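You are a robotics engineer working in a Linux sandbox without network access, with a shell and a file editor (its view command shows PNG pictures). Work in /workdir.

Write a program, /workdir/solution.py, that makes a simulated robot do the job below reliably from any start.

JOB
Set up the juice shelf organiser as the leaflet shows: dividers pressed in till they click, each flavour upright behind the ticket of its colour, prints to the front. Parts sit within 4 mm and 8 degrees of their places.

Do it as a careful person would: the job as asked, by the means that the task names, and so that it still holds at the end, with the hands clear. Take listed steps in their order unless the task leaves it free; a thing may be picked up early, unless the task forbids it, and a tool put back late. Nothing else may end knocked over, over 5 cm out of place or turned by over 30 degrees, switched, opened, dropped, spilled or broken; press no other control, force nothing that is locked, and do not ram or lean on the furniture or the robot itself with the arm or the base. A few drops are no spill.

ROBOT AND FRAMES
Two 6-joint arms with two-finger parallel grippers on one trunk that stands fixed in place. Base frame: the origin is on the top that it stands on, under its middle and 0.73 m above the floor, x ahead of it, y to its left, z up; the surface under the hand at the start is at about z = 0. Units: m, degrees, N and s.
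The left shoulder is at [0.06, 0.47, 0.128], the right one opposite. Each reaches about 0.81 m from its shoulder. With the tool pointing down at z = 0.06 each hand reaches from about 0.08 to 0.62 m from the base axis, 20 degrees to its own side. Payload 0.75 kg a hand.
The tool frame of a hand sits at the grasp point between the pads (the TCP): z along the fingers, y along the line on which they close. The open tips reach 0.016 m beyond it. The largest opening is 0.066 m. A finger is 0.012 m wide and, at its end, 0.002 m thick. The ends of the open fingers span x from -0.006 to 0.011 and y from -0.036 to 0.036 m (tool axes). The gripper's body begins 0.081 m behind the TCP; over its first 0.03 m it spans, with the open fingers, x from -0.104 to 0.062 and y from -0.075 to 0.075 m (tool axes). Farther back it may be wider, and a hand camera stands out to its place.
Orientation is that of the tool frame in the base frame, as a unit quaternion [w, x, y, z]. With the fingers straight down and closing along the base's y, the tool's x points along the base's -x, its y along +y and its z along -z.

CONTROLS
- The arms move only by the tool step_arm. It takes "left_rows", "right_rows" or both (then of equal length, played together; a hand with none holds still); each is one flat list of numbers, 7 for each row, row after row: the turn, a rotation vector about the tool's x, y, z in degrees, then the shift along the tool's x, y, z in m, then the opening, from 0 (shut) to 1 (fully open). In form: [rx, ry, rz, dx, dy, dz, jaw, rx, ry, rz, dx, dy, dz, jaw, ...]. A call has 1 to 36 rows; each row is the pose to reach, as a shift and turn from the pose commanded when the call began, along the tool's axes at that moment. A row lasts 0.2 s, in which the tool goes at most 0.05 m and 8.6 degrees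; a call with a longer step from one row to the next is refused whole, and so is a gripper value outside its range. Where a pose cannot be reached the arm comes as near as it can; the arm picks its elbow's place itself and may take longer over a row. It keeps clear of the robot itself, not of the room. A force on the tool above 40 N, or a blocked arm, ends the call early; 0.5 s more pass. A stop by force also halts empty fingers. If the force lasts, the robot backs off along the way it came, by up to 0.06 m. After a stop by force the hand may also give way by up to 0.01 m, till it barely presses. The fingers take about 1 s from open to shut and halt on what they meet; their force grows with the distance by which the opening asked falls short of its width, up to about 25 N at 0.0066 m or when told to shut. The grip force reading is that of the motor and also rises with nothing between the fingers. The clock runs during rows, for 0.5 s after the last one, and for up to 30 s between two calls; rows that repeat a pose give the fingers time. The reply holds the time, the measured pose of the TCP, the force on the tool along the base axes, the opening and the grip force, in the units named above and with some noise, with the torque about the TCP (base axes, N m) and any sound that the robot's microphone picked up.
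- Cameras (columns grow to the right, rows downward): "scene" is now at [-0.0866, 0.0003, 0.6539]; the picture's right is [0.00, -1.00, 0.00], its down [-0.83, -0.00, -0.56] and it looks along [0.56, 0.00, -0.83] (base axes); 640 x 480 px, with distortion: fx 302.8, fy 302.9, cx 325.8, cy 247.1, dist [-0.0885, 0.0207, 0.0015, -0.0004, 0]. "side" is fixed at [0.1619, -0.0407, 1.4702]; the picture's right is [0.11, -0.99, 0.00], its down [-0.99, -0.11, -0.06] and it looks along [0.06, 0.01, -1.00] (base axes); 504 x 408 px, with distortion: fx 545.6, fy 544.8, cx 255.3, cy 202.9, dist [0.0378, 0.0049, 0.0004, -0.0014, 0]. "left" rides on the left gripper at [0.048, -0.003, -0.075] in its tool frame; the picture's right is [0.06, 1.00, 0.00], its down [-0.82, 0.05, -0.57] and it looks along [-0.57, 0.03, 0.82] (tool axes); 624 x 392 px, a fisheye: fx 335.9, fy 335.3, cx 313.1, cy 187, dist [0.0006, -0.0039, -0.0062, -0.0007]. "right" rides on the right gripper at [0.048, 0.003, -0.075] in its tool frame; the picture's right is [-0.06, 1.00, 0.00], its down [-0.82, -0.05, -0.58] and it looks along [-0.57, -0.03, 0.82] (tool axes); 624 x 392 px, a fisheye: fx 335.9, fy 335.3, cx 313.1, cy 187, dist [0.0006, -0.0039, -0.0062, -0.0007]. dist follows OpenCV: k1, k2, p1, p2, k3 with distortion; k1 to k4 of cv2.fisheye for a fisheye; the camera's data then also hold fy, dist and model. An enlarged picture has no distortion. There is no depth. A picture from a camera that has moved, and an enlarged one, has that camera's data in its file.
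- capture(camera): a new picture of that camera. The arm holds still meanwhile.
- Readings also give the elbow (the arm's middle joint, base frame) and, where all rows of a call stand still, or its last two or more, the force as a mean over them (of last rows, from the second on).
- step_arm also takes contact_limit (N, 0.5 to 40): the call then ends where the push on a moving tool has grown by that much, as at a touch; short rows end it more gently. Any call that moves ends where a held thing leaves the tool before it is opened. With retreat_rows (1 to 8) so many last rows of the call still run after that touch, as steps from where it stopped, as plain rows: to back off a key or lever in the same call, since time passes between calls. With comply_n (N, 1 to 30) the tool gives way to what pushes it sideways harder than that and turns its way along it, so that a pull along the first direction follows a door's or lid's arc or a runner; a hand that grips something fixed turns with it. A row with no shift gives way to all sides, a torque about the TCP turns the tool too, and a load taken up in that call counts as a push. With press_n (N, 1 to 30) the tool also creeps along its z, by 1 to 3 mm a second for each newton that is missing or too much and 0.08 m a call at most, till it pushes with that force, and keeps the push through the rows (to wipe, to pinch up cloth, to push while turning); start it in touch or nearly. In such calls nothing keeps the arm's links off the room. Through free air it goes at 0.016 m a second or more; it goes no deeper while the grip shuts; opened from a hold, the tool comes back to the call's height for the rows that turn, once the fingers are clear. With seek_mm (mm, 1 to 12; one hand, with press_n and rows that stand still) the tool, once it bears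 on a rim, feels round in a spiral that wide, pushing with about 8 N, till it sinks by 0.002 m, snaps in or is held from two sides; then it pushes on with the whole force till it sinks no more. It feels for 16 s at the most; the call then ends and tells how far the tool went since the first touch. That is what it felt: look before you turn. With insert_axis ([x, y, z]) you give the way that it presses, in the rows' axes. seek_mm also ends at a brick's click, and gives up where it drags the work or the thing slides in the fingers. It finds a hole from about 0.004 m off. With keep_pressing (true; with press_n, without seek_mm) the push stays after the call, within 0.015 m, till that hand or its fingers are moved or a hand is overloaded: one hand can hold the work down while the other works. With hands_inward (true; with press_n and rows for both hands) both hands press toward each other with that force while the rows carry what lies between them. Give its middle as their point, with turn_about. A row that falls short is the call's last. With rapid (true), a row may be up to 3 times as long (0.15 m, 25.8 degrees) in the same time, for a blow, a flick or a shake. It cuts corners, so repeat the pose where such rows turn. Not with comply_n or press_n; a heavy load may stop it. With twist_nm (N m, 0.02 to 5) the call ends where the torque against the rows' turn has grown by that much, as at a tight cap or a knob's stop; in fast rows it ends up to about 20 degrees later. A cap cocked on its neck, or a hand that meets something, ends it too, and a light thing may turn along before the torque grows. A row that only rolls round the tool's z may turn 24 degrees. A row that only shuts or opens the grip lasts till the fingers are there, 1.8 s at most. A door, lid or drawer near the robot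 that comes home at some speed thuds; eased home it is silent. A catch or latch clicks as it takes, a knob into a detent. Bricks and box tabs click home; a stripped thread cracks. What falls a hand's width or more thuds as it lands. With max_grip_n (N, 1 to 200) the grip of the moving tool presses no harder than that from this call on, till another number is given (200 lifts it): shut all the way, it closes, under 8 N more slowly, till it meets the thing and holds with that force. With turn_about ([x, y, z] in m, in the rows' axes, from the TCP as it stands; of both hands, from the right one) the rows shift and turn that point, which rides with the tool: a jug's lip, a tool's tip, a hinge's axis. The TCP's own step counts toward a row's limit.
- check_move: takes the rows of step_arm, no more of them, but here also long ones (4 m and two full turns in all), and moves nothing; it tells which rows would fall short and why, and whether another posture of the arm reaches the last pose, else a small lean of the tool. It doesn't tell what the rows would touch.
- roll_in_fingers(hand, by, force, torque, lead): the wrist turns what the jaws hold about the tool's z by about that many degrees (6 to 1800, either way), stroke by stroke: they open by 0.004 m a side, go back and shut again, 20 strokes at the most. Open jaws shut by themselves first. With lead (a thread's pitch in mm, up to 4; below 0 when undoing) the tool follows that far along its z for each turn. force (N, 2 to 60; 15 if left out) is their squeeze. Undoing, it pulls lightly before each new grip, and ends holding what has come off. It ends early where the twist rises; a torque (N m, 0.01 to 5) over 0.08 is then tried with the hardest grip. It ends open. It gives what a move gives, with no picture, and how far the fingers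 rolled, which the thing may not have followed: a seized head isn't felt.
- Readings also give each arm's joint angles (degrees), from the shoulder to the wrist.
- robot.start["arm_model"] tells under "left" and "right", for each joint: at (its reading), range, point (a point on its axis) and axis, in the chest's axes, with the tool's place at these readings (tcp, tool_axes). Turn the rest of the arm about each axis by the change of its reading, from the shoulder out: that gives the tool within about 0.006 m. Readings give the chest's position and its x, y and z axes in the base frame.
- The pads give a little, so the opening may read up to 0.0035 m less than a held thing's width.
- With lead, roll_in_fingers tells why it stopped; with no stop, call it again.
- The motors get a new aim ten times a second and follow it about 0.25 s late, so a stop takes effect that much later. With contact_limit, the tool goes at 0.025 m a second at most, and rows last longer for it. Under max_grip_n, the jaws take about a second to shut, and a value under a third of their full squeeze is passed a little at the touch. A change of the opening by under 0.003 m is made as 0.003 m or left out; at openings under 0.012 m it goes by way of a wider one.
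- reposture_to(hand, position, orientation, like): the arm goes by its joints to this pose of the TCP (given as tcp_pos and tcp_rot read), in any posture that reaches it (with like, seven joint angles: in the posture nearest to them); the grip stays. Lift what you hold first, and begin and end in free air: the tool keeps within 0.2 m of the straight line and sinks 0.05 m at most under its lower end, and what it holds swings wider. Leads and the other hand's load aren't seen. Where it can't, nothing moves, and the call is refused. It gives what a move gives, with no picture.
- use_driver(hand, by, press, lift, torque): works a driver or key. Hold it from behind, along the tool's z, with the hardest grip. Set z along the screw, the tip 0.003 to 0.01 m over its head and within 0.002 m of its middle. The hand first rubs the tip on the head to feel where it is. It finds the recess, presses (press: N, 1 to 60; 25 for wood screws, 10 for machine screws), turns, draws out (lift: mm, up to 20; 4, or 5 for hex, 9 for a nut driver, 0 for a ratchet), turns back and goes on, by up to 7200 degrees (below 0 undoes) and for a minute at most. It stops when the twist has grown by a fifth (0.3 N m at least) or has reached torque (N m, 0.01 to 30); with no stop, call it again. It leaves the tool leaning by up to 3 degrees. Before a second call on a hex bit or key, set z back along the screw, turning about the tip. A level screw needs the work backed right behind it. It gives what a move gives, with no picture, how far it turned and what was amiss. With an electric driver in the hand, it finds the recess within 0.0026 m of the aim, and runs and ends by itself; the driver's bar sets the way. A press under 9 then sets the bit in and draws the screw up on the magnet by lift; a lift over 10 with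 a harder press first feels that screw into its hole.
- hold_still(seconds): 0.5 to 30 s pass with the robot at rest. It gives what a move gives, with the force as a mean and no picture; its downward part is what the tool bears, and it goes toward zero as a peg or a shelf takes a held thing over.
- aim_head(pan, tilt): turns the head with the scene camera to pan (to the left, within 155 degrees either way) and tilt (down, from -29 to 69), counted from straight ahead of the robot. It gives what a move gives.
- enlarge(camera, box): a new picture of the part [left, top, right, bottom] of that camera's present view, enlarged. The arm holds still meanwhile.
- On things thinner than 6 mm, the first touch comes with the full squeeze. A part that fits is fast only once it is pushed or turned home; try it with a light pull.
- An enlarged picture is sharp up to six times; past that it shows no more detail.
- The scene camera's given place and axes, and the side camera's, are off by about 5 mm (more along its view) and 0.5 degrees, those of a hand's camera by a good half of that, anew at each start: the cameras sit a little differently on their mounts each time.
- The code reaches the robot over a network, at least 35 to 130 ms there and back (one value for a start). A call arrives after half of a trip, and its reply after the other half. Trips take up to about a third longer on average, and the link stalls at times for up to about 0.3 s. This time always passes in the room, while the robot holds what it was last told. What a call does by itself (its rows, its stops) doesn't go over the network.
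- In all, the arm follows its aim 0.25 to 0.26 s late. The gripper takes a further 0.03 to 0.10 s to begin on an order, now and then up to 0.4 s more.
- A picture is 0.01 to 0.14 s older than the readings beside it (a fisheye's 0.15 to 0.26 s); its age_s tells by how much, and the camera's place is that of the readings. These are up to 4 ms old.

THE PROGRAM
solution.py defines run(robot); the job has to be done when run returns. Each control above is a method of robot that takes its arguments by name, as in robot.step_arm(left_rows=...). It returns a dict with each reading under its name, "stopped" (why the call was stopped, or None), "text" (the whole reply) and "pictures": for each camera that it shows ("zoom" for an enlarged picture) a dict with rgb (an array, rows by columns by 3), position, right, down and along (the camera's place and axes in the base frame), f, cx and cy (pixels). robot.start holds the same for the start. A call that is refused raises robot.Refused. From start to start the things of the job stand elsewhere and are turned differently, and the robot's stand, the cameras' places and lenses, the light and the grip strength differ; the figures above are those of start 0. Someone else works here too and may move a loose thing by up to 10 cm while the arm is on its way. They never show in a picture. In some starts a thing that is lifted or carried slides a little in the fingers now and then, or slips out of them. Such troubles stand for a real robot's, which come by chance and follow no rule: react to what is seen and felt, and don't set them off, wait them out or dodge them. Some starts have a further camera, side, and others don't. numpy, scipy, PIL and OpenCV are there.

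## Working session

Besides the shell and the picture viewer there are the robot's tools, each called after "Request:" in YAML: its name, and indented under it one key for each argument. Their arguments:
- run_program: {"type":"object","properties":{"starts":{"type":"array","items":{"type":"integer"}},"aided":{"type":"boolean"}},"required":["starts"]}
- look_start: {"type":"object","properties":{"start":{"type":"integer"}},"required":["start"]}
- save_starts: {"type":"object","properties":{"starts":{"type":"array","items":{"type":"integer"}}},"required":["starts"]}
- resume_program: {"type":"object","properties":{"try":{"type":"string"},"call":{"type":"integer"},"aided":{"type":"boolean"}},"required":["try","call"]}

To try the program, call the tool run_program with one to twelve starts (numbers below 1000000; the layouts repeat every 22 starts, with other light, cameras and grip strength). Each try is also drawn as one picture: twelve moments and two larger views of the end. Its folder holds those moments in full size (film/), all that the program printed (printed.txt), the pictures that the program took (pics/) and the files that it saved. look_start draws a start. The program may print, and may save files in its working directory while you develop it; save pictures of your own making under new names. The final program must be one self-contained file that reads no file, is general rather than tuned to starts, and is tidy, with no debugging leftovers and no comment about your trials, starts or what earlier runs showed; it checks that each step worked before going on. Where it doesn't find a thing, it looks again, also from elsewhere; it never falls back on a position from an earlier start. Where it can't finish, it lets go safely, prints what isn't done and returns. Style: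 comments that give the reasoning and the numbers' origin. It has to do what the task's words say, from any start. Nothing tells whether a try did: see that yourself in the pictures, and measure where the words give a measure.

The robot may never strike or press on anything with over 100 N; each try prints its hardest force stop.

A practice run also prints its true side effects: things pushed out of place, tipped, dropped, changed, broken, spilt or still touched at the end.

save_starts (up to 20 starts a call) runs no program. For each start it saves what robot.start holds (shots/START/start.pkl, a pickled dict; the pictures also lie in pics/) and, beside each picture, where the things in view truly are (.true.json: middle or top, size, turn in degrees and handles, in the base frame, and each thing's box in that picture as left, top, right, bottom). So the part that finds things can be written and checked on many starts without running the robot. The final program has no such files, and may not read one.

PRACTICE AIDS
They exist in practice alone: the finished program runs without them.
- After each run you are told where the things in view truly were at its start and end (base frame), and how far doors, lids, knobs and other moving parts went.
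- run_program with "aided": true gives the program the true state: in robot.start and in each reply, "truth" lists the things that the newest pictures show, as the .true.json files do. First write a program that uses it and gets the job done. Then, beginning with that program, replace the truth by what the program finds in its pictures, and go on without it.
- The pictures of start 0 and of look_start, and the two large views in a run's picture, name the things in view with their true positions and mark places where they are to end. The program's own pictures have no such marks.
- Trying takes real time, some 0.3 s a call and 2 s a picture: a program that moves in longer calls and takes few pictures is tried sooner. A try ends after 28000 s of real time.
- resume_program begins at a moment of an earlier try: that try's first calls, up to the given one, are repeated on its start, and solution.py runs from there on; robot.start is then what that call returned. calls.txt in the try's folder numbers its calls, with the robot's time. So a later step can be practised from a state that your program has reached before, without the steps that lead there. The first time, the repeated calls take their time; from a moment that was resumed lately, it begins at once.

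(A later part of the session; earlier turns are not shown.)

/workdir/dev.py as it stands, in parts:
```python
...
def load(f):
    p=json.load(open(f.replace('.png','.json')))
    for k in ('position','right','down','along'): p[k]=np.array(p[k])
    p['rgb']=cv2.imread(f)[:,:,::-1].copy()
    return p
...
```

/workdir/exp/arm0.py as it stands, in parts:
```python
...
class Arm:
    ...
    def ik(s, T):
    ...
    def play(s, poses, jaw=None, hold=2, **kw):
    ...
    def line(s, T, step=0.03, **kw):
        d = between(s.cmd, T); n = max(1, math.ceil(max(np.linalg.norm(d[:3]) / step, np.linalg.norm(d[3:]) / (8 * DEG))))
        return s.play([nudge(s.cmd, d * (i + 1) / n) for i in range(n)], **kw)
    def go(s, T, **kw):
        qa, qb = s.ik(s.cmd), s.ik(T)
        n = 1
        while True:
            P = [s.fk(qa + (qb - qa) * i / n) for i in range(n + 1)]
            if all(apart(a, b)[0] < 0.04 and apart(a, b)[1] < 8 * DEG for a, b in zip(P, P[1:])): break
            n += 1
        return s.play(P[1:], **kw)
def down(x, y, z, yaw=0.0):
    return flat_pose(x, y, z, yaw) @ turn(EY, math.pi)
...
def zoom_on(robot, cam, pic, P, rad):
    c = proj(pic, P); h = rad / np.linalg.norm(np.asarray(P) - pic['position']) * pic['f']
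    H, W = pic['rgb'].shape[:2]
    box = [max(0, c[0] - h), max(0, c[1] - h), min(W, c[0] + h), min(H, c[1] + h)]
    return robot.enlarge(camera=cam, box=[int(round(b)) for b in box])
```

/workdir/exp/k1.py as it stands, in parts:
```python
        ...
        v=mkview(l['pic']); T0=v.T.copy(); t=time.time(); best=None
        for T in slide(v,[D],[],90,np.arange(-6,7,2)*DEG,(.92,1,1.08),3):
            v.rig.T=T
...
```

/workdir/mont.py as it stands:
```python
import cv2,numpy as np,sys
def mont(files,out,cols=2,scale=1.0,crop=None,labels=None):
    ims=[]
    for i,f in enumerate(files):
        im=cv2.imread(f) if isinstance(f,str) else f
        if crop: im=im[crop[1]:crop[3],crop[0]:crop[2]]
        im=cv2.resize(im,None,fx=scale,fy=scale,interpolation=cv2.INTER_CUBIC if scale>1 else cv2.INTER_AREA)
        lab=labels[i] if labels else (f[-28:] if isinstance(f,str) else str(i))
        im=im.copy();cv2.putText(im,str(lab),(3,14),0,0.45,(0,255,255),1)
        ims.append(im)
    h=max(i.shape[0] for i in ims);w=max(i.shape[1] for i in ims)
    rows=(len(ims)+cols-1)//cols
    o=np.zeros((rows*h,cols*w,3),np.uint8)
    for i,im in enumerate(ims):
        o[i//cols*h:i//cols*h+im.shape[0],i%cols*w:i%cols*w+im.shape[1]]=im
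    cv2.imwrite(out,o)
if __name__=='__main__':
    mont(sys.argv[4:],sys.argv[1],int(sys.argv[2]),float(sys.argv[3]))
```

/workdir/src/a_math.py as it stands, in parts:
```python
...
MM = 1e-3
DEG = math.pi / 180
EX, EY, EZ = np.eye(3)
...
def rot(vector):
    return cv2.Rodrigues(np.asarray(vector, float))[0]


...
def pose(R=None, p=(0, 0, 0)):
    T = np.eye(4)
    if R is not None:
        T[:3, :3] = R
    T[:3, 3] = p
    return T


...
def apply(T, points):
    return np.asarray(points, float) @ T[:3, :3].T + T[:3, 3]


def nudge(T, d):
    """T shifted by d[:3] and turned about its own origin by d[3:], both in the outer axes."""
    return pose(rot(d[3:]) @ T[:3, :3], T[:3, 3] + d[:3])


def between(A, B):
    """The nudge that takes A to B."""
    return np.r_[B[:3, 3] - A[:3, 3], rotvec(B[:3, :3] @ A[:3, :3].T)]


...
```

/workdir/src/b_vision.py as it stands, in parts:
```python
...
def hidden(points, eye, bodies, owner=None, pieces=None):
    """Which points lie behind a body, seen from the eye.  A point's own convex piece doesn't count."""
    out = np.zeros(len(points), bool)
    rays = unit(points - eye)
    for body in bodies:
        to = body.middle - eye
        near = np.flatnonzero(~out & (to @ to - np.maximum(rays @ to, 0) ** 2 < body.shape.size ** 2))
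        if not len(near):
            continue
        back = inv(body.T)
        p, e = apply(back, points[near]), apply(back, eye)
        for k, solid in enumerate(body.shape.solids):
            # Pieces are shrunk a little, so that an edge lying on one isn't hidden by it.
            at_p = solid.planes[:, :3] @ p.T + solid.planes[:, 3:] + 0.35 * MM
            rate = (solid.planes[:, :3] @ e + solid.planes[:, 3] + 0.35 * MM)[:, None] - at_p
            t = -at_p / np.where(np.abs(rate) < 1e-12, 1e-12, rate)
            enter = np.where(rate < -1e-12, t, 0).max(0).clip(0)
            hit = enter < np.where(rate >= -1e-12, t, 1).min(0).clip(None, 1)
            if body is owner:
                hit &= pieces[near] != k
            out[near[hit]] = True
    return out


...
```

```bash
cd /workdir; echo $PYTHONPATH; cat > py <<'E'
#!/bin/bash
export OMP_NUM_THREADS=1 OPENBLAS_NUM_THREADS=1 PYTHONPATH=/workdir:$PYTHONPATH
exec python3 "$@"
E
chmod +x py; ./py exp/k1.py > /tmp/k1.txt 2>&1; head -42 /tmp/k1.txt
```

```text
005_start20 [ 2.97  0.34 -4.99 -0.11 -0.37 -0.11] [0.43 0.54 0.28 0.04 0.04 0.01] (0.9382050175368638, 2281)
left 0.93 500 [ 2.63  6.73 -1.44 -1.73  3.2  -0.28] [ -64.   33.   50.   -9.   99. -114.] 0.1
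left 0.93 458 [ 5.35  4.09 -3.69 -0.44  2.78  1.57] [-77.   9.  94.   6.  58. -95.] 0.1
left 0.93 500 [ 4.13  8.15 -4.89 -0.1   3.57  0.16] [ -79.   35.   52.   11.   92. -120.] 0.1
left 0.93 500 [-8.46 -1.85 -1.99 -1.82  4.73  0.02] [-68.  41.  44.   1. 104.  63.] 0.1
left 0.71 463 [-1.04  1.66 -6.73 -0.04  3.89  0.98] [-84.  34.  66.  19.  91. -67.] 0.1
left 0.94 500 [-0.28 -7.49  4.07 -3.34  3.54  1.13] [-59.  35.  62. -22.  92.  14.] 0.1
left 0.98 500 [ 6.11 -2.34  2.35 -3.7   2.8   0.1 ] [-50.  39.  44. -28. 106. -34.] 0.1
left 0.92 500 [ 4.08  2.67 -2.94 -0.93  3.06  1.13] [-72.  17.  82.   3.  72. -83.] 0.1
left 0.91 500 [-7.24 10.9  -9.89  0.36  4.17  1.04] [-80.  17.  80.  19.  71. 135.] 0.1
left 0.92 500 [ 5.2   0.04 -2.3  -0.99  2.69  1.97] [-74.   8. 101.   7.  51. -56.] 0.1
left 0.95 500 [ 6.49  6.91 -4.66 -0.27  2.71  2.08] [ -76.   12.   97.   15.   52. -102.] 0.1
left 0.80 500 [  5.77  15.87 -11.25   1.13   3.95   2.07] [-84.  24.  83.  31.  67. 148.] 0.1
left 0.92 500 [-11.17   5.09  -5.23  -0.67   4.41   0.28] [-72.  24.  66.   7.  84. 116.] 0.1
left 0.91 500 [ 4.27  5.63 -3.79 -0.79  3.37  0.37] [ -75.   30.   61.    4.   87. -101.] 0.1
left 0.92 500 [-8.99 -0.41 -5.98 -0.59  4.4   1.09] [-79.  17.  85.  12.  70.  51.] 0.1
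left 0.91 500 [ 4.19  5.51 -1.24 -2.05  3.01 -0.37] [ -62.   36.   45.  -14.  100. -101.] 0.1
left 0.79 500 [-8.41 -3.48 -6.23 -0.9   4.02  0.75] [-79.  33.  64.  13.  85. -17.] 0.1
left 0.91 500 [-10.79   5.21  -5.94  -0.39   4.96   0.17] [-76.  36.  50.  12. 103. 106.] 0.1
right 0.89 462 [-0.85 -2.49  0.17 -0.08  0.28  1.22] [ 83.   6.  94. -18.  67. 114.] 0.1
right 0.88 459 [ 0.76 -1.31  1.05 -0.05  0.56  1.33] [ 84.  15.  84. -19.  75.  58.] 0.1
right 0.92 500 [-0.15  2.85  1.33  0.67  0.49  1.24] [ 62.  12.  88.   8.  74. -66.] 0.1
right 0.93 500 [ 0.84  0.83  1.16 -0.    0.91  1.38] [ 81.  31.  58. -16.  95.  11.] 0.1
right 0.91 500 [-3.61 -0.55 -0.01 -0.22  0.47  1.22] [  82.   13.   85.  -21.   73. -155.] 0.1
right 0.88 500 [-0.85  2.1   0.22 -0.02  0.64  1.21] [ 79.   4.  99. -20.  65. -58.] 0.1
right 0.89 500 [ 0.91 -1.58  1.45  0.96  0.57  1.39] [ 56.  46.  32.  16. 114.  85.] 0.1
right 0.95 500 [-1.17  2.49  1.6   0.44  0.28  1.18] [ 65.   9.  94.   6.  59. -91.] 0.1
right 0.91 500 [-0.64  2.98  1.07  0.42  0.62  1.32] [ 65.  16.  80.   1.  78. -76.] 0.1
right 0.90 500 [-3.35 -0.19  0.06 -0.17  0.53  1.2 ] [  82.   11.   88.  -20.   68. -142.] 0.1
right 0.90 500 [-3.09  0.22  0.9   0.13  0.55  1.3 ] [  76.    9.   89.   -8.   67. -144.] 0.1
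right 0.88 500 [-3.79  0.38  0.22  0.31  0.55  1.48] [  74.   28.   56.   -8.   95. -134.] 0.1
right 0.90 458 [-1.38  3.17  1.28  0.6   0.77  1.47] [  61.   46.   32.    7.  112. -100.] 0.1
right 0.97 500 [ 0.25  1.46  1.06 -0.03  0.67  1.29] [ 81.  15.  85. -17.  74.  -8.] 0.1
right 0.81 500 [ 4.21 -1.35  0.56  0.67  1.32  1.37] [67. 18. 80.  8. 80. 66.] 0.1
right 0.89 500 [0.6  2.54 0.98 0.25 1.08 1.5 ] [ 74.  34.  46.  -6. 103. -45.] 0.1
right 0.89 500 [ 0.81 -0.03  1.29  0.46  0.73  1.43] [71. 33. 55.  0. 99. 29.] 0.1
right 0.94 458 [-2.23 -0.46  2.49  1.05  0.41  1.33] [ 53.  45.  35.  22. 104. 167.] 0.1
005_start0 [ 5.57  9.3  -5.52 -0.35 -0.29 -0.7 ] [0.33 0.55 0.45 0.04 0.04 0.02] (0.9315032031200509, 2281)
left 0.93 458 [ 1.74  5.35  1.55 -1.67  2.41  1.88] [-57.  13.  86.  -2.  60. -72.] 0.1
left 0.97 500 [ 2.09  4.13  0.62 -1.26  2.26  0.95] [ -64.   44.   36.   11.   96. -104.] 0.1
left 0.83 478 [-0.31  4.39 -2.1  -1.26  2.23  1.66] [-68.  37.  61.  21.  88. -52.] 0.1
left 0.95 500 [ 1.23  3.42  1.85 -1.65  2.3   1.7 ] [-55.  26.  69.  -0.  76. -65.] 0.1
```

View /workdir/v/005_start20.png

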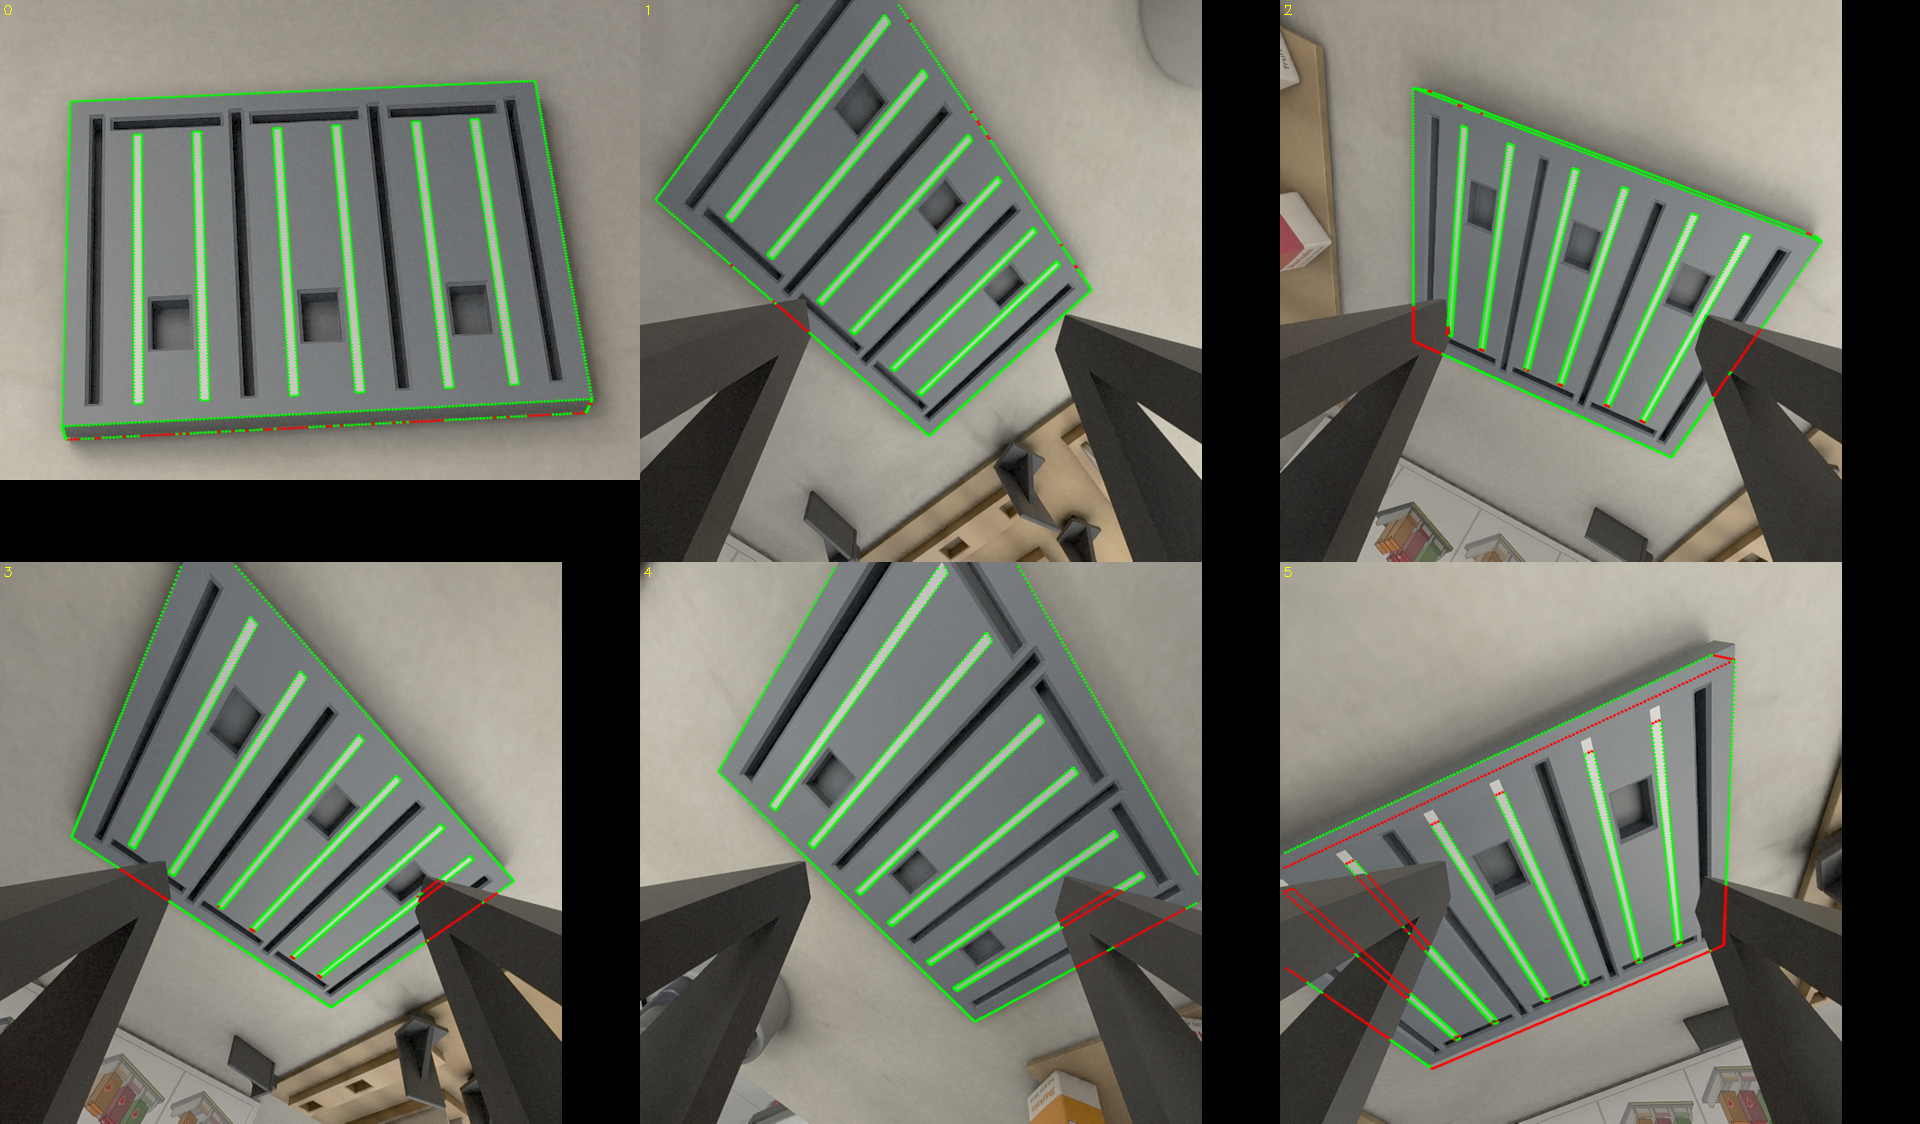

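```bash
cd /workdir; python3 - <<'E'
s=open('src/b_vision.py').read()
s=s.replace("""                hit &= pieces[near] != k
""","""                hit &= np.maximum(pieces[near], 0) != k
""").replace("A point's own convex piece doesn't count.\"\"\"","A point's own convex piece doesn't count;\n    lines are drawn on the first piece.\"\"\"")
open('src/b_vision.py','w').write(s)
E
sed -i 's/(.92,1,1.08),3)/(.92,1,1.08),5)/' exp/k1.py; ./py exp/k1.py > /tmp/k1.txt 2>&1; awk '{printf "%s ", $2}' /tmp/k1.txt; echo
cat > exp/k2.py <<'E'
from dev import *
data=pickle.load(open('exp/kin1.pkl','rb'))
def frames(q,sh):
    R1 = rot(EZ * q[0]); Ru = R1 @ rot(EY * q[1]); Rf = R1 @ rot(EY * (q[1] + q[2]))
    e = sh + Ru @ [0.06, 0, 0.3]; w = e + Rf @ [0, 0, 0.3]
    R4=Rf @ rot(EZ * q[3]); R5=R4@ rot(EY * q[4]); R = R5 @ rot(EZ * q[5])
    return pose(R, w + 0.2 * R[:, 2]),np.array([sh,sh,e,w,w,w]),np.array([EZ,R1[:,1],R1[:,1],Rf[:,2],R4[:,1],R[:,2]])
for run,log in data.items():
  for hand in ('left','right'):
    L=[l for l in log if l['hand']==hand and l['sup'][0]>.78]; sh=np.array([.06,.47 if hand=='left' else -.47,.128])
    def build(l,terms):
        T,P,A=frames(l['q'],sh); J=np.r_[np.cross(A,T[:3,3]-P).T,A.T]
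        cols=[]
        if 'off' in terms: cols+=list(J.T)
        if 'base' in terms: cols+=[np.r_[e,0,0,0] for e in np.eye(3)]
        if 'baserot' in terms: cols+=[np.r_[np.cross(e,T[:3,3]-sh),e] for e in np.eye(3)[:2]]
        if 'mount' in terms:
            cols+=[np.r_[T[:3,i],0,0,0] for i in range(3)]+[np.r_[0,0,0,T[:3,i]] for i in range(2)]
        if 'grav' in terms:
            c=T[:3,3]-0.1*T[:3,2]
            tau=np.array([np.cross(c-P[i],-EZ)@A[i] for i in range(6)])
            cols+=[J[:,i]*tau[i]/.3 for i in (1,2,3,4)]
        if 'lash' in terms:
            s=np.sign(l['q']-l['qa']); cols+=[J[:,i]*s[i] for i in range(6)]
        if 'sin' in terms:
            cols+=[J[:,i]*f(l['q'][i]) for i in (3,4,5) for f in (np.sin,np.cos)]
        return np.array(cols).T
    print(run,hand,len(L))
    for terms in (['off','base'],['off','base','mount'],['off','base','mount','grav'],['off','base','mount','lash'],['off','base','mount','grav','lash','baserot'],['off','base','mount','grav','lash','baserot','sin']):
        W=1/np.array([1*MM]*3+[.3*DEG]*3)
        A=np.vstack([build(l,terms)*W[:,None] for l in L]); b=np.concatenate([between(l['read'],l['true'])*W for l in L])
        x=np.linalg.solve(A.T@A+np.eye(A.shape[1])/.03**2,A.T@b); r=((b-A@x).reshape(-1,6)/W)/U
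        print('  ',terms[2:],r.std(0))
        if terms[-1] in('mount','baserot'): print('      off',x[:6]/DEG,'base',x[6:9]/MM,'mount',x[9:12]/MM,x[12:14]/DEG,'rest',x[14:]/DEG)
E
./py exp/k2.py
```

```text
[ 0.95 0.91 0.92 0.92 0.64 0.92 0.97 0.91 0.92 0.91 0.94 0.91 0.92 0.89 0.93 0.92 0.93 0.93 0.90 0.89 0.88 0.90 0.92 0.87 0.90 0.92 0.88 0.90 0.90 0.89 0.90 0.94 0.85 0.90 0.88 0.93 [ 0.96 0.96 0.83 0.96 0.91 0.92 0.96 0.87 0.98 0.95 0.95 0.98 0.92 0.92 0.88 0.96 0.94 0.91 0.90 0.93 0.89 0.88 0.95 0.94 0.97 0.90 0.94 0.85 0.96 0.92 0.95 0.94 0.91 0.96 0.95 0.92 
005_start20 left 17
   [] [5.9  4.56 1.2  0.36 0.47 0.15]
   ['mount'] [0.27 0.35 0.6  0.08 0.06 0.04]
      off [ 1.78 -0.26  0.19 -4.2   0.23  1.51] base [-3.63  0.67 -3.14] mount [-7.7  -1.3   0.72] [ 0.15 -0.64] rest []
   ['mount', 'grav'] [0.26 0.31 0.57 0.06 0.05 0.03]
   ['mount', 'lash'] [0.25 0.33 0.6  0.08 0.06 0.04]
   ['mount', 'grav', 'lash', 'baserot'] [0.15 0.2  0.51 0.05 0.05 0.02]
      off [ 1.63  0.67 -0.46 -4.43  0.12  1.36] base [-2.05  2.58 -1.25] mount [-5.23 -6.67 -7.66] [-0.07  0.06] rest [ 0.15 -0.64 -0.12  0.43 -0.07  0.01  0.   -0.01 -0.01  0.01  0.01  0.  ]
   ['mount', 'grav', 'lash', 'baserot', 'sin'] [0.18 0.2  0.52 0.05 0.07 0.02]
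005_start20 right 18
   [] [1.61 1.69 0.37 0.06 0.09 0.06]
   ['mount'] [0.22 0.21 0.29 0.05 0.05 0.03]
      off [ 0.13  0.03 -0.12  0.75 -0.09 -1.25] base [ 2.15 -1.59  0.53] mount [-1.51 -1.84 -0.23] [-0.07 -0.05] rest []
   ['mount', 'grav'] [0.24 0.19 0.27 0.05 0.05 0.03]
   ['mount', 'lash'] [0.22 0.21 0.29 0.06 0.05 0.03]
   ['mount', 'grav', 'lash', 'baserot'] [0.2  0.18 0.2  0.04 0.05 0.02]
      off [ 0.16  0.42  0.12  0.59 -0.09 -1.22] base [ 1.72 -1.59  0.06] mount [-0.3   3.39 -1.53] [-0.1  -0.05] rest [-0.06 -0.05 -0.28 -0.27 -0.22 -0.04 -0.01 -0.01 -0.02  0.   -0.02  0.  ]
   ['mount', 'grav', 'lash', 'baserot', 'sin'] [0.2  0.17 0.2  0.05 0.05 0.02]
005_start0 left 18
   [] [1.15 1.2  0.36 0.29 0.24 0.08]
   ['mount'] [0.16 0.23 0.27 0.03 0.04 0.04]
      off [ 0.43 -0.25  0.55 -2.7   0.04 -1.03] base [ 6.26  5.7  -0.97] mount [-0.7  -1.54 -3.15] [ 0.35 -0.19] rest []
   ['mount', 'grav'] [0.16 0.23 0.26 0.03 0.03 0.03]
   ['mount', 'lash'] [0.18 0.2  0.25 0.03 0.04 0.03]
   ['mount', 'grav', 'lash', 'baserot'] [0.16 0.15 0.15 0.03 0.03 0.02]
      off [ 0.41  0.13  0.34 -2.84 -0.01 -1.06] base [ 6.7   6.35 -0.49] mount [-0.42 -3.42 -0.69] [-0.09 -0.19] rest [ 0.35 -0.19 -0.1   0.16 -0.08 -0.27 -0.01 -0.01 -0.02  0.   -0.01  0.01]
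   ['mount', 'grav', 'lash', 'baserot', 'sin'] [0.19 0.17 0.14 0.03 0.04 0.02]
005_start0 right 18
   [] [1.36 1.05 1.55 0.19 0.41 0.11]
   ['mount'] [0.56 0.44 1.45 0.16 0.38 0.12]
      off [ 0.28 -0.18 -0.93 -3.64 -3.04 -1.29] base [-20.26   8.91  -7.91] mount [-0.34  1.65 -2.85] [ 0.04 -0.09] rest []
   ['mount', 'grav'] [0.56 0.42 1.33 0.15 0.34 0.12]
   ['mount', 'lash'] [0.6  0.43 1.44 0.16 0.38 0.12]
   ['mount', 'grav', 'lash', 'baserot'] [0.56 0.44 1.17 0.16 0.29 0.09]
      off [ 0.42 -1.5  -3.24 -3.26 -3.27 -1.09] base [-19.5    4.84  -3.93] mount [-28.61  10.06  -0.28] [ 0.09 -0.18] rest [-0.   -0.08  0.24  1.73 -0.87 -0.63  0.02 -0.02 -0.05  0.08 -0.03  0.06]
   ['mount', 'grav', 'lash', 'baserot', 'sin'] [0.57 0.44 1.15 0.16 0.29 0.08]
```

```bash
cd /workdir; cat > exp/k3.py <<'E'
from dev import *
exec(open('exp/k2.py').read().split('for run,log')[0])
for run,log in data.items():
  for hand in ('left','right'):
    L=[l for l in log if l['hand']==hand and l['sup'][0]>.78]; sh=np.array([.06,.47 if hand=='left' else -.47,.128])
    def pred(x,l):
        T,P,A=frames(l['q'],sh)
        c=T[:3,3]-0.1*T[:3,2]
        tau=np.array([np.cross(c-P[i],-EZ)@A[i] for i in range(6)])/.3
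        dq=x[:6]+np.r_[0,x[17:21],0]*tau
        T2=frames(l['q']+dq,sh)[0]
        T2=nudge(l['read'],between(T,T2))
        return pose(rot([x[15],x[16],0]),x[6:9])@T2@pose(rot(x[12:15]),x[9:12])
    S=np.r_[np.ones(6)*3*DEG,8*MM,8*MM,2*MM,np.ones(3)*4*MM,np.ones(3)*.3*DEG,.1*DEG,.1*DEG,np.ones(4)*.5*DEG]
    W=1/np.array([.4*MM]*3+[.1*DEG]*3)
    f=lambda x:np.r_[np.concatenate([between(pred(x*S,l),l['true'])*W for l in L]),x]
    x=least_squares(f,np.zeros(len(S)),loss='soft_l1').x*S
    r=np.array([between(pred(x,l),l['true'])/U for l in L])
    print(run,hand,r.std(0)); print('  off',x[:6]/DEG,'base',x[6:9]/MM,'mount',x[9:12]/MM,x[12:15]/DEG,'tilt',x[15:17]/DEG,'grav',x[17:]/DEG)
    if r.std(0).max()>.6:
        for l,e in zip(L,r): print('    ',e,np.round(l['q']/DEG),'%.2f'%l['sup'][0])
E
./py exp/k3.py
```

```text
005_start20 left [0.17 0.18 0.17 0.04 0.04 0.02]
  off [ 1.73  0.51 -0.15 -4.44  0.15  1.44] base [-2.2   2.63 -0.84] mount [-7.69 -1.39  1.24] [ 0.14 -0.63  0.01] tilt [-0.03 -0.29] grav [-0.13  0.08 -0.59  0.04]
005_start20 right [0.23 0.18 0.22 0.04 0.05 0.02]
  off [ 0.16  0.4   0.08  0.64 -0.1  -1.21] base [ 1.66 -1.62  0.72] mount [-1.49 -1.88 -0.51] [-0.06 -0.05 -0.01] tilt [0.02 0.12] grav [-0.22 -0.22 -0.11  0.01]
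005_start0 left [0.15 0.19 0.18 0.02 0.03 0.02]
  off [ 0.4   0.    0.52 -2.84 -0.04 -1.05] base [ 7.03  6.38 -0.89] mount [-0.65 -1.61 -3.01] [ 0.35 -0.18 -0.01] tilt [ 0.02 -0.16] grav [-0.08  0.04 -0.22 -0.05]
005_start0 right [0.49 0.46 1.48 0.12 0.41 0.11]
  off [ 0.61  0.34 -1.6  -3.71 -3.53 -0.85] base [-19.41   4.8   -1.45] mount [-0.55  1.67 -0.32] [-0.05 -0.02 -0.  ] tilt [0.01 0.04] grav [ 0.06  0.5   0.16 -0.03]
     [-0.31 -0.33 -0.69  0.04  0.06 -0.03] [ 49.  31.  56.  10.  88. -78.] 0.90
     [-0.08 -0.04  0.1  -0.01  0.07  0.06] [ 60.  18.  82. -14.  64. -78.] 0.93
     [-0.7   0.04 -0.05 -0.    0.05 -0.01] [  51.   26.   68.   10.   69. -105.] 0.89
     [ 0.1  -0.12 -0.13 -0.03  0.02  0.01] [ 52.  40.  40.   2.  94. -88.] 0.88
     [ 0.03 -0.08 -0.01  0.11 -0.02  0.02] [  65.   24.   69.  -14.   69. -161.] 0.95
     [-0.05 -0.02  0.05  0.05 -0.07 -0.03] [  60.   24.   68.   -2.   72. -162.] 0.94
     [ 0.13  0.25  0.11  0.01  0.08 -0.02] [ 64.  26.  65. -14.  76. -26.] 0.97
     [-0.12  0.13 -0.05 -0.06 -0.   -0.05] [54. 41. 42.  9. 97. 55.] 0.90
     [ 0.85  0.75  0.39  0.04 -0.01  0.01] [ 65.  47.  24. -13. 102. 166.] 0.94
     [-0.2   0.16  0.11  0.02  0.    0.01] [ 50.  36.  51.   3.  84. -92.] 0.85
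     [ 0.2   0.22  0.33 -0.07 -0.01 -0.07] [60. 34. 52. -7. 89. -5.] 0.96
     [ 1.38 -1.07  6.24  0.29 -1.77  0.45] [ 33.  52.  23.  32. 114.  -7.] 0.92
     [ 0.45  0.21 -0.07  0.03 -0.05 -0.  ] [ 70.  38.  49. -25.  94. -29.] 0.95
     [ 0.31 -0.01 -0.28 -0.03  0.04  0.03] [ 54.  43.  30.  -1. 105. -43.] 0.94
     [-0.38  0.08  0.21 -0.04 -0.01 -0.01] [  50.   34.   55.    7.   75. -150.] 0.91
     [-0.12  0.02 -0.15  0.1   0.02  0.01] [62. 22. 73. -6. 72. 49.] 0.96
     [-0.73 -1.35 -0.95 -0.32 -0.14  0.16] [ 45.  50.  25.  20. 106. -22.] 0.95
     [ 0.03 -0.05 -0.12 -0.2   0.06 -0.06] [ 44.  36.  53.  25.  85. 130.] 0.92
```

```bash
cd /workdir
cat > exp/k4.py <<'E'
from dev import *
exec(open('exp/arm0.py').read())
exec(open('exp/k2.py').read().split('for run,log')[0])
for run,log in data.items():
  for hand in ('left','right'):
    L=[l for l in log if l['hand']==hand]; A=Arm.__new__(Arm); A.sh=np.array([.06,.47 if hand=='left' else -.47,.128])
    print(run,hand)
    for j in range(6):
        e=np.array([(A.ik(l['read'])-A.ik(l['cmd']))[j]/DEG for l in L]); d=np.array([(l['q']-l['qa'])[j]/DEG for l in L])
        o=np.argsort(d)
        print(' ',j+1,' '.join(f'{e[i]:+.2f}' for i in o if d[i]<-2),' | ',' '.join(f'{e[i]:+.2f}' for i in o if d[i]>2))
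E
./py exp/k4.py
```

```text
005_start20 left
  1 -0.16 +0.12 -0.05 -0.01 +0.09 +0.08 -0.04 -0.10 -0.13 +0.05  |  -0.30 -0.23 -0.10 -0.36 -0.36 -0.28 -0.21
  2 +1.31 +1.63 +1.93 +1.29 +1.79 +2.01  |  -0.18 -0.52 -0.05 -0.21 -0.26 -0.47 -0.63 -0.75 -0.93
  3 +1.22 +0.91 +0.46 -0.49 +0.16 -0.20 +0.35 -0.39 +0.07 +0.36 +0.54 +0.43  |  -0.28 -0.15 -0.08 -0.63 -0.44 -0.15
  4 +0.53 +0.56 +0.60 +0.50 +0.47 +0.50 +0.32 +0.50  |  +0.12 +0.71 +0.38 +0.06 +0.15 +0.29 +0.43 +0.29 -0.01
  5 +0.40 +0.32 +0.02 +0.56 +0.29 +0.05 -0.23  |  +0.03 +0.28 +0.20 +0.16 +0.08 +0.29 -0.14 -0.41
  6 -0.01 +0.06 -0.04 +0.03 +0.08 +0.41 -0.04 -0.34 -0.14 +0.37  |  -0.24 -0.33 -0.30 -0.17 -0.46 -0.46 -0.41 -0.42
005_start20 right
  1 +0.02 +0.09 +0.04 +0.14 +0.23 +0.31 +0.41 +0.26  |  -0.06 -0.07 +0.18 +0.07 +0.05 -0.03
  2 +1.18 +1.20 +1.05 +1.24 +1.16 +1.29  |  -1.09 -0.90 -0.76 -0.27 -0.43 -0.82 -0.59 -0.98 -0.95 -0.65
  3 +0.42 +0.04 -0.14 +1.01 +0.66 +0.13 +0.66 +0.45 +0.46 +0.67  |  -0.30 -0.56 -0.18 -0.63 +0.03 -0.11 -0.52
  4 -0.38 -0.21 -0.47 -0.22 -0.13 -0.02 -0.11 -0.38  |  -0.07 -0.50 -0.07 -0.03 -0.41 -0.11 +0.04
  5 +0.63 +0.20 +0.21 +0.27 +0.47 +0.69 +0.24  |  -0.29 -0.15 +0.09 -0.47 -0.21 -0.43 +0.04 +0.13 -0.19
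  6 +0.19 +0.95 +0.12 +0.46 +0.83 +0.56 +0.34  |  -0.04 +0.05 -0.27 -0.04 -0.03 +0.21 +0.19 -0.09 -0.39 +0.22 -0.23
005_start0 left
  1 -0.11 -0.11 +0.07 +0.01 +0.06 +0.04 +0.10 -0.02 +0.23  |  -0.28 -0.23 -0.09 -0.03 -0.28 -0.23 -0.13
  2 +1.43 +1.79 +1.50 +1.92 +1.43 +1.78 +1.89  |  -0.38 -0.19 -0.15 +0.60 -0.44 +1.16 +0.27 -0.29 -0.28 -0.65
  3 +0.08 +0.24 -0.16 -1.27 -2.64 +0.77 +0.42 -0.63 -0.10 +0.31  |  -0.03 -0.35 -0.40 -0.46 -0.03 -0.68 -0.17
  4 +0.39 +0.21 +0.13 +0.30 +0.28 +0.58 +0.46  |  +0.29 -0.01 +0.33 +0.37 +0.28 +0.21 +0.22 +0.13 +0.28 +0.56
  5 +0.09 +0.23 +0.57 +0.21 +0.08 +0.33 -0.08 +0.31 +0.22  |  +0.38 +0.14 +1.57 +0.07 +0.41 +0.13 +0.17 -0.02
  6 +0.11 +0.09 -0.22 -0.34 -0.11 +0.18 +0.02 -0.05 +0.38 -0.01 +0.10  |  -0.11 -0.33 -0.07 -0.20 -0.21 -0.24 -0.18
005_start0 right
  1 -0.20 +0.06 +0.25 +0.08 +0.14 +0.07 +0.13 +0.19  |  -0.05 -0.04 -0.03 -0.21 -0.05 +0.11 +0.03 -0.28
  2 +1.55 +2.30 +1.24 +1.67 +1.47 +1.87 +1.77  |  -0.43 +0.08 -1.00 -0.56 -0.40 +0.57 +0.28 -0.83
  3 +0.68 -0.51 -1.52 +0.05 -0.15 -0.70 -1.04 +0.82 +0.28  |  -0.12 -0.35 -0.15 -0.62 -0.64 -0.18 -0.27
  4 -0.04 +0.14 -0.18 -0.20 -0.07 -0.13 -0.09 +0.25  |  +0.01 -0.12 -0.29 +0.04 -0.08 -0.40 -0.17 -0.40 -0.13 +0.07
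  5 +0.15 +0.12 +0.11 +0.03 +0.83 +0.37 -0.02 -0.16  |  -0.30 +0.12 +0.48 -0.59 -0.16 +0.27 +0.13 +0.02 +0.02 +0.24
  6 +0.17 +0.31 +0.62 +0.24 +0.01 -0.08 +0.34 +0.07 +0.37  |  -0.36 -0.32 -0.04 -0.23 -0.09 -0.35 +0.26
```

```bash
cd /workdir; cat > exp/e2.py <<'E'
import pickle
def run(robot):
    L, R = Arm(robot, 'left'), Arm(robot, 'right')
    tr = robot.start['truth']; sc = robot.start['pictures']['scene']
    log = {}; 
    def keep(name, r, A=None):
        p = r['pictures'].get('zoom') or list(r['pictures'].values())[0]
        log[name] = dict(pic=p, read=None if A is None else A.read.copy(), q=None if A is None else A.q.copy(), w=None if A is None else A.last[A.hand + '_gripper_width'])
    R.go(down(0.12, -0.72, 0.3, -1.0))
    # fingers from the scene camera
    for name, yaw, jaw in (('f0', 0, 1), ('f1', 0, 0), ('f2', -90, 0), ('f3', -90, 1), ('f4', -45, 0.5), ('f5', 90, 0)):
        T = pose(rot(EY * -35 * DEG) @ down(0, 0, 0, yaw * DEG)[:3, :3], (0.3, 0.2, 0.25))
        if L.ik(T) is None or L.ik(T)[4] > 2.1: print('no', name); continue
        L.go(T, jaw=jaw, hold=6)
        keep(name, zoom_on(robot, 'scene', sc, apply(L.read, [0, 0, -0.03]), 0.06), L)
        keep(name + 'w', zoom_on(robot, 'scene', sc, apply(L.read, [0, 0, -0.08]), 0.13), L)
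    L.go(down(0.2, 0.12, 0.13, -1.2))
    for j in (1, 0.75, 0.5, 0.25, 0.06, 0):
        L.play([L.cmd], jaw=j, hold=3)
        keep('h%.2f' % j, robot.enlarge(camera='left', box=[160, 30, 460, 260]), L)
    # friction
    fr = []
    def step(d, hold=0, tag=''):
        L.line(nudge(L.cmd, np.r_[np.array(d) * MM, 0, 0, 0]), hold=hold, step=0.01)
        fr.append((tag, L.cmd.copy(), L.read.copy(), L.last['time'], L.last['left_force']))
    L.go(down(0.22, 0.03, 0.2, -1.2), jaw=1)
    step([0, 0, 0], 3)
    for i in range(8): step([0, 0, -5], tag='down')
    for i in range(4): step([0, 0, 0], 4, tag='wait')
    for i in range(8): step([0, 0, 4], tag='up')
    for i in range(4): step([0, 0, 0], 4, tag='wait')
    for i in range(8): step([0, 0, -4], tag='down')
    for i in range(5): step([1.5, 0, 0], tag='x+')
    for i in range(5): step([-1.5, 0, 0], tag='x-')
    for i in range(5): step([0, 1.5, 0], tag='y+')
    for i in range(6): step([0, -1.5, 0], tag='y-')
    log['fr'] = fr
    # racks
    for i, (x, y, z, yaw, tx, ty) in enumerate(((0.36, 0.36, 0.2, 0, 0, 0), (0.38, 0.28, 0.17, 90, 25, 0), (0.38, 0.45, 0.17, -90, -25, 0), (0.2, 0.3, 0.19, 0, 0, -10), (0.25, 0.3, 0.19, 170 - 360, 0, 20), (0.36, 0.22, 0.18, 0, 0, 0))):
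        T = pose(rot(np.array([tx, ty, 0]) * DEG) @ down(0, 0, 0, yaw * DEG)[:3, :3], (x, y, z))
        q = L.ik(T)
        if q is None or abs(q[5]) > 3.03 or q[4] > 2.1: print('no', i); continue
        L.go(T, hold=4); keep('r%d' % i, robot.enlarge(camera='left', box=[130, 0, 490, 200]), L)
    L.go(down(0.12, 0.72, 0.3, 1.0))
    keep('scene', robot.capture(camera='scene'))
    keep('tray', zoom_on(robot, 'scene', sc, [0.31, 0.31, 0.02], 0.17))
    keep('div', zoom_on(robot, 'scene', sc, [0.385, 0.355, 0.03], 0.085))
    keep('tick', zoom_on(robot, 'scene', sc, [0.215, 0.305, 0.03], 0.095))
    keep('hold', zoom_on(robot, 'scene', sc, [0.38, 0.22, 0.02], 0.09))
    keep('board', zoom_on(robot, 'scene', sc, [0.31, -0.28, 0.03], 0.19))
    for i, t in enumerate(t for t in tr if 'carton' in t['name']): keep('c%d' % i, zoom_on(robot, 'scene', sc, t['centre'], 0.07))
    for i, (x, y, z, yaw, tx, ty) in enumerate(((0.25, -0.3, 0.25, 0, 0, 0), (0.3, -0.12, 0.2, -90, -30, 0), (0.42, -0.25, 0.23, 170, 0, 25))):
        T = pose(rot(np.array([tx, ty, 0]) * DEG) @ down(0, 0, 0, yaw * DEG)[:3, :3], (x, y, z))
        q = R.ik(T)
        if q is None or abs(q[5]) > 3.03 or q[4] > 2.1: print('no', i); continue
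        R.go(T, hold=4); keep('k%d' % i, robot.enlarge(camera='right', box=[130, 0, 490, 200]), R)
    pickle.dump((log, tr), open('log.pkl', 'wb'))
E
cat src/a_math.py exp/arm0.py exp/e2.py > solution.py
```

```text
(no output)
```

Request:
run_program:
  starts: [20]
  aided: true

```text
start 20: the program ran to its end; ended at 146 s after 114 calls; force stops 0; side effects: none; picture: runs/006_start20/film.png
truly, at the start (base frame, m): lane deck middle [0.237, -0.007, 0.008], turned 95.0 degrees; back stop middle [0.436, 0.126, 0.018], turned 121.0 degrees; back stop middle [0.267, 0.182, 0.044], turned 110.0 degrees; back stop middle [0.268, 0.295, 0.044], turned 116.0 degrees; guava shelf ticket middle [0.215, 0.23, 0.031], turned -90.0 degrees; litchi shelf ticket middle [0.215, 0.38, 0.031], turned -90.0 degrees; orange shelf ticket middle [0.215, 0.305, 0.031], turned -90.0 degrees; guava drink carton middle [0.269, -0.337, 0.068], turned -48.0 degrees; litchi drink carton middle [0.178, -0.321, 0.068], turned -125.0 degrees; orange drink carton middle [0.18, -0.234, 0.068], turned 30.0 degrees; guava drink carton middle [0.383, -0.392, 0.068], turned 124.0 degrees; litchi drink carton middle [0.287, -0.221, 0.068], turned -42.0 degrees; orange drink carton middle [0.465, -0.376, 0.068], turned -155.0 degrees; lane divider middle [0.385, 0.41, 0.034], turned -90.0 degrees; lane divider middle [0.385, 0.374, 0.034], turned -90.0 degrees; lane divider middle [0.385, 0.338, 0.034], turned -90.0 degrees
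truly, at the end (base frame, m): lane deck middle [0.237, -0.007, 0.008], turned 95.0 degrees; back stop middle [0.436, 0.126, 0.018], turned 121.0 degrees; back stop middle [0.267, 0.182, 0.044], turned 110.0 degrees; back stop middle [0.268, 0.295, 0.044], turned 116.0 degrees; guava shelf ticket middle [0.215, 0.23, 0.031], turned -90.0 degrees; litchi shelf ticket middle [0.215, 0.38, 0.031], turned -90.0 degrees; orange shelf ticket middle [0.215, 0.305, 0.031], turned -90.0 degrees; guava drink carton middle [0.269, -0.337, 0.068], turned -48.0 degrees; litchi drink carton middle [0.178, -0.321, 0.068], turned -125.0 degrees; orange drink carton middle [0.18, -0.234, 0.068], turned 30.0 degrees; guava drink carton middle [0.383, -0.392, 0.068], turned 124.0 degrees; litchi drink carton middle [0.287, -0.221, 0.068], turned -42.0 degrees; orange drink carton middle [0.465, -0.376, 0.068], turned -155.0 degrees; lane divider middle [0.385, 0.41, 0.034], turned -90.0 degrees; lane divider middle [0.385, 0.374, 0.034], turned -90.0 degrees; lane divider middle [0.385, 0.338, 0.034], turned -90.0 degrees
no 1
no 2
```

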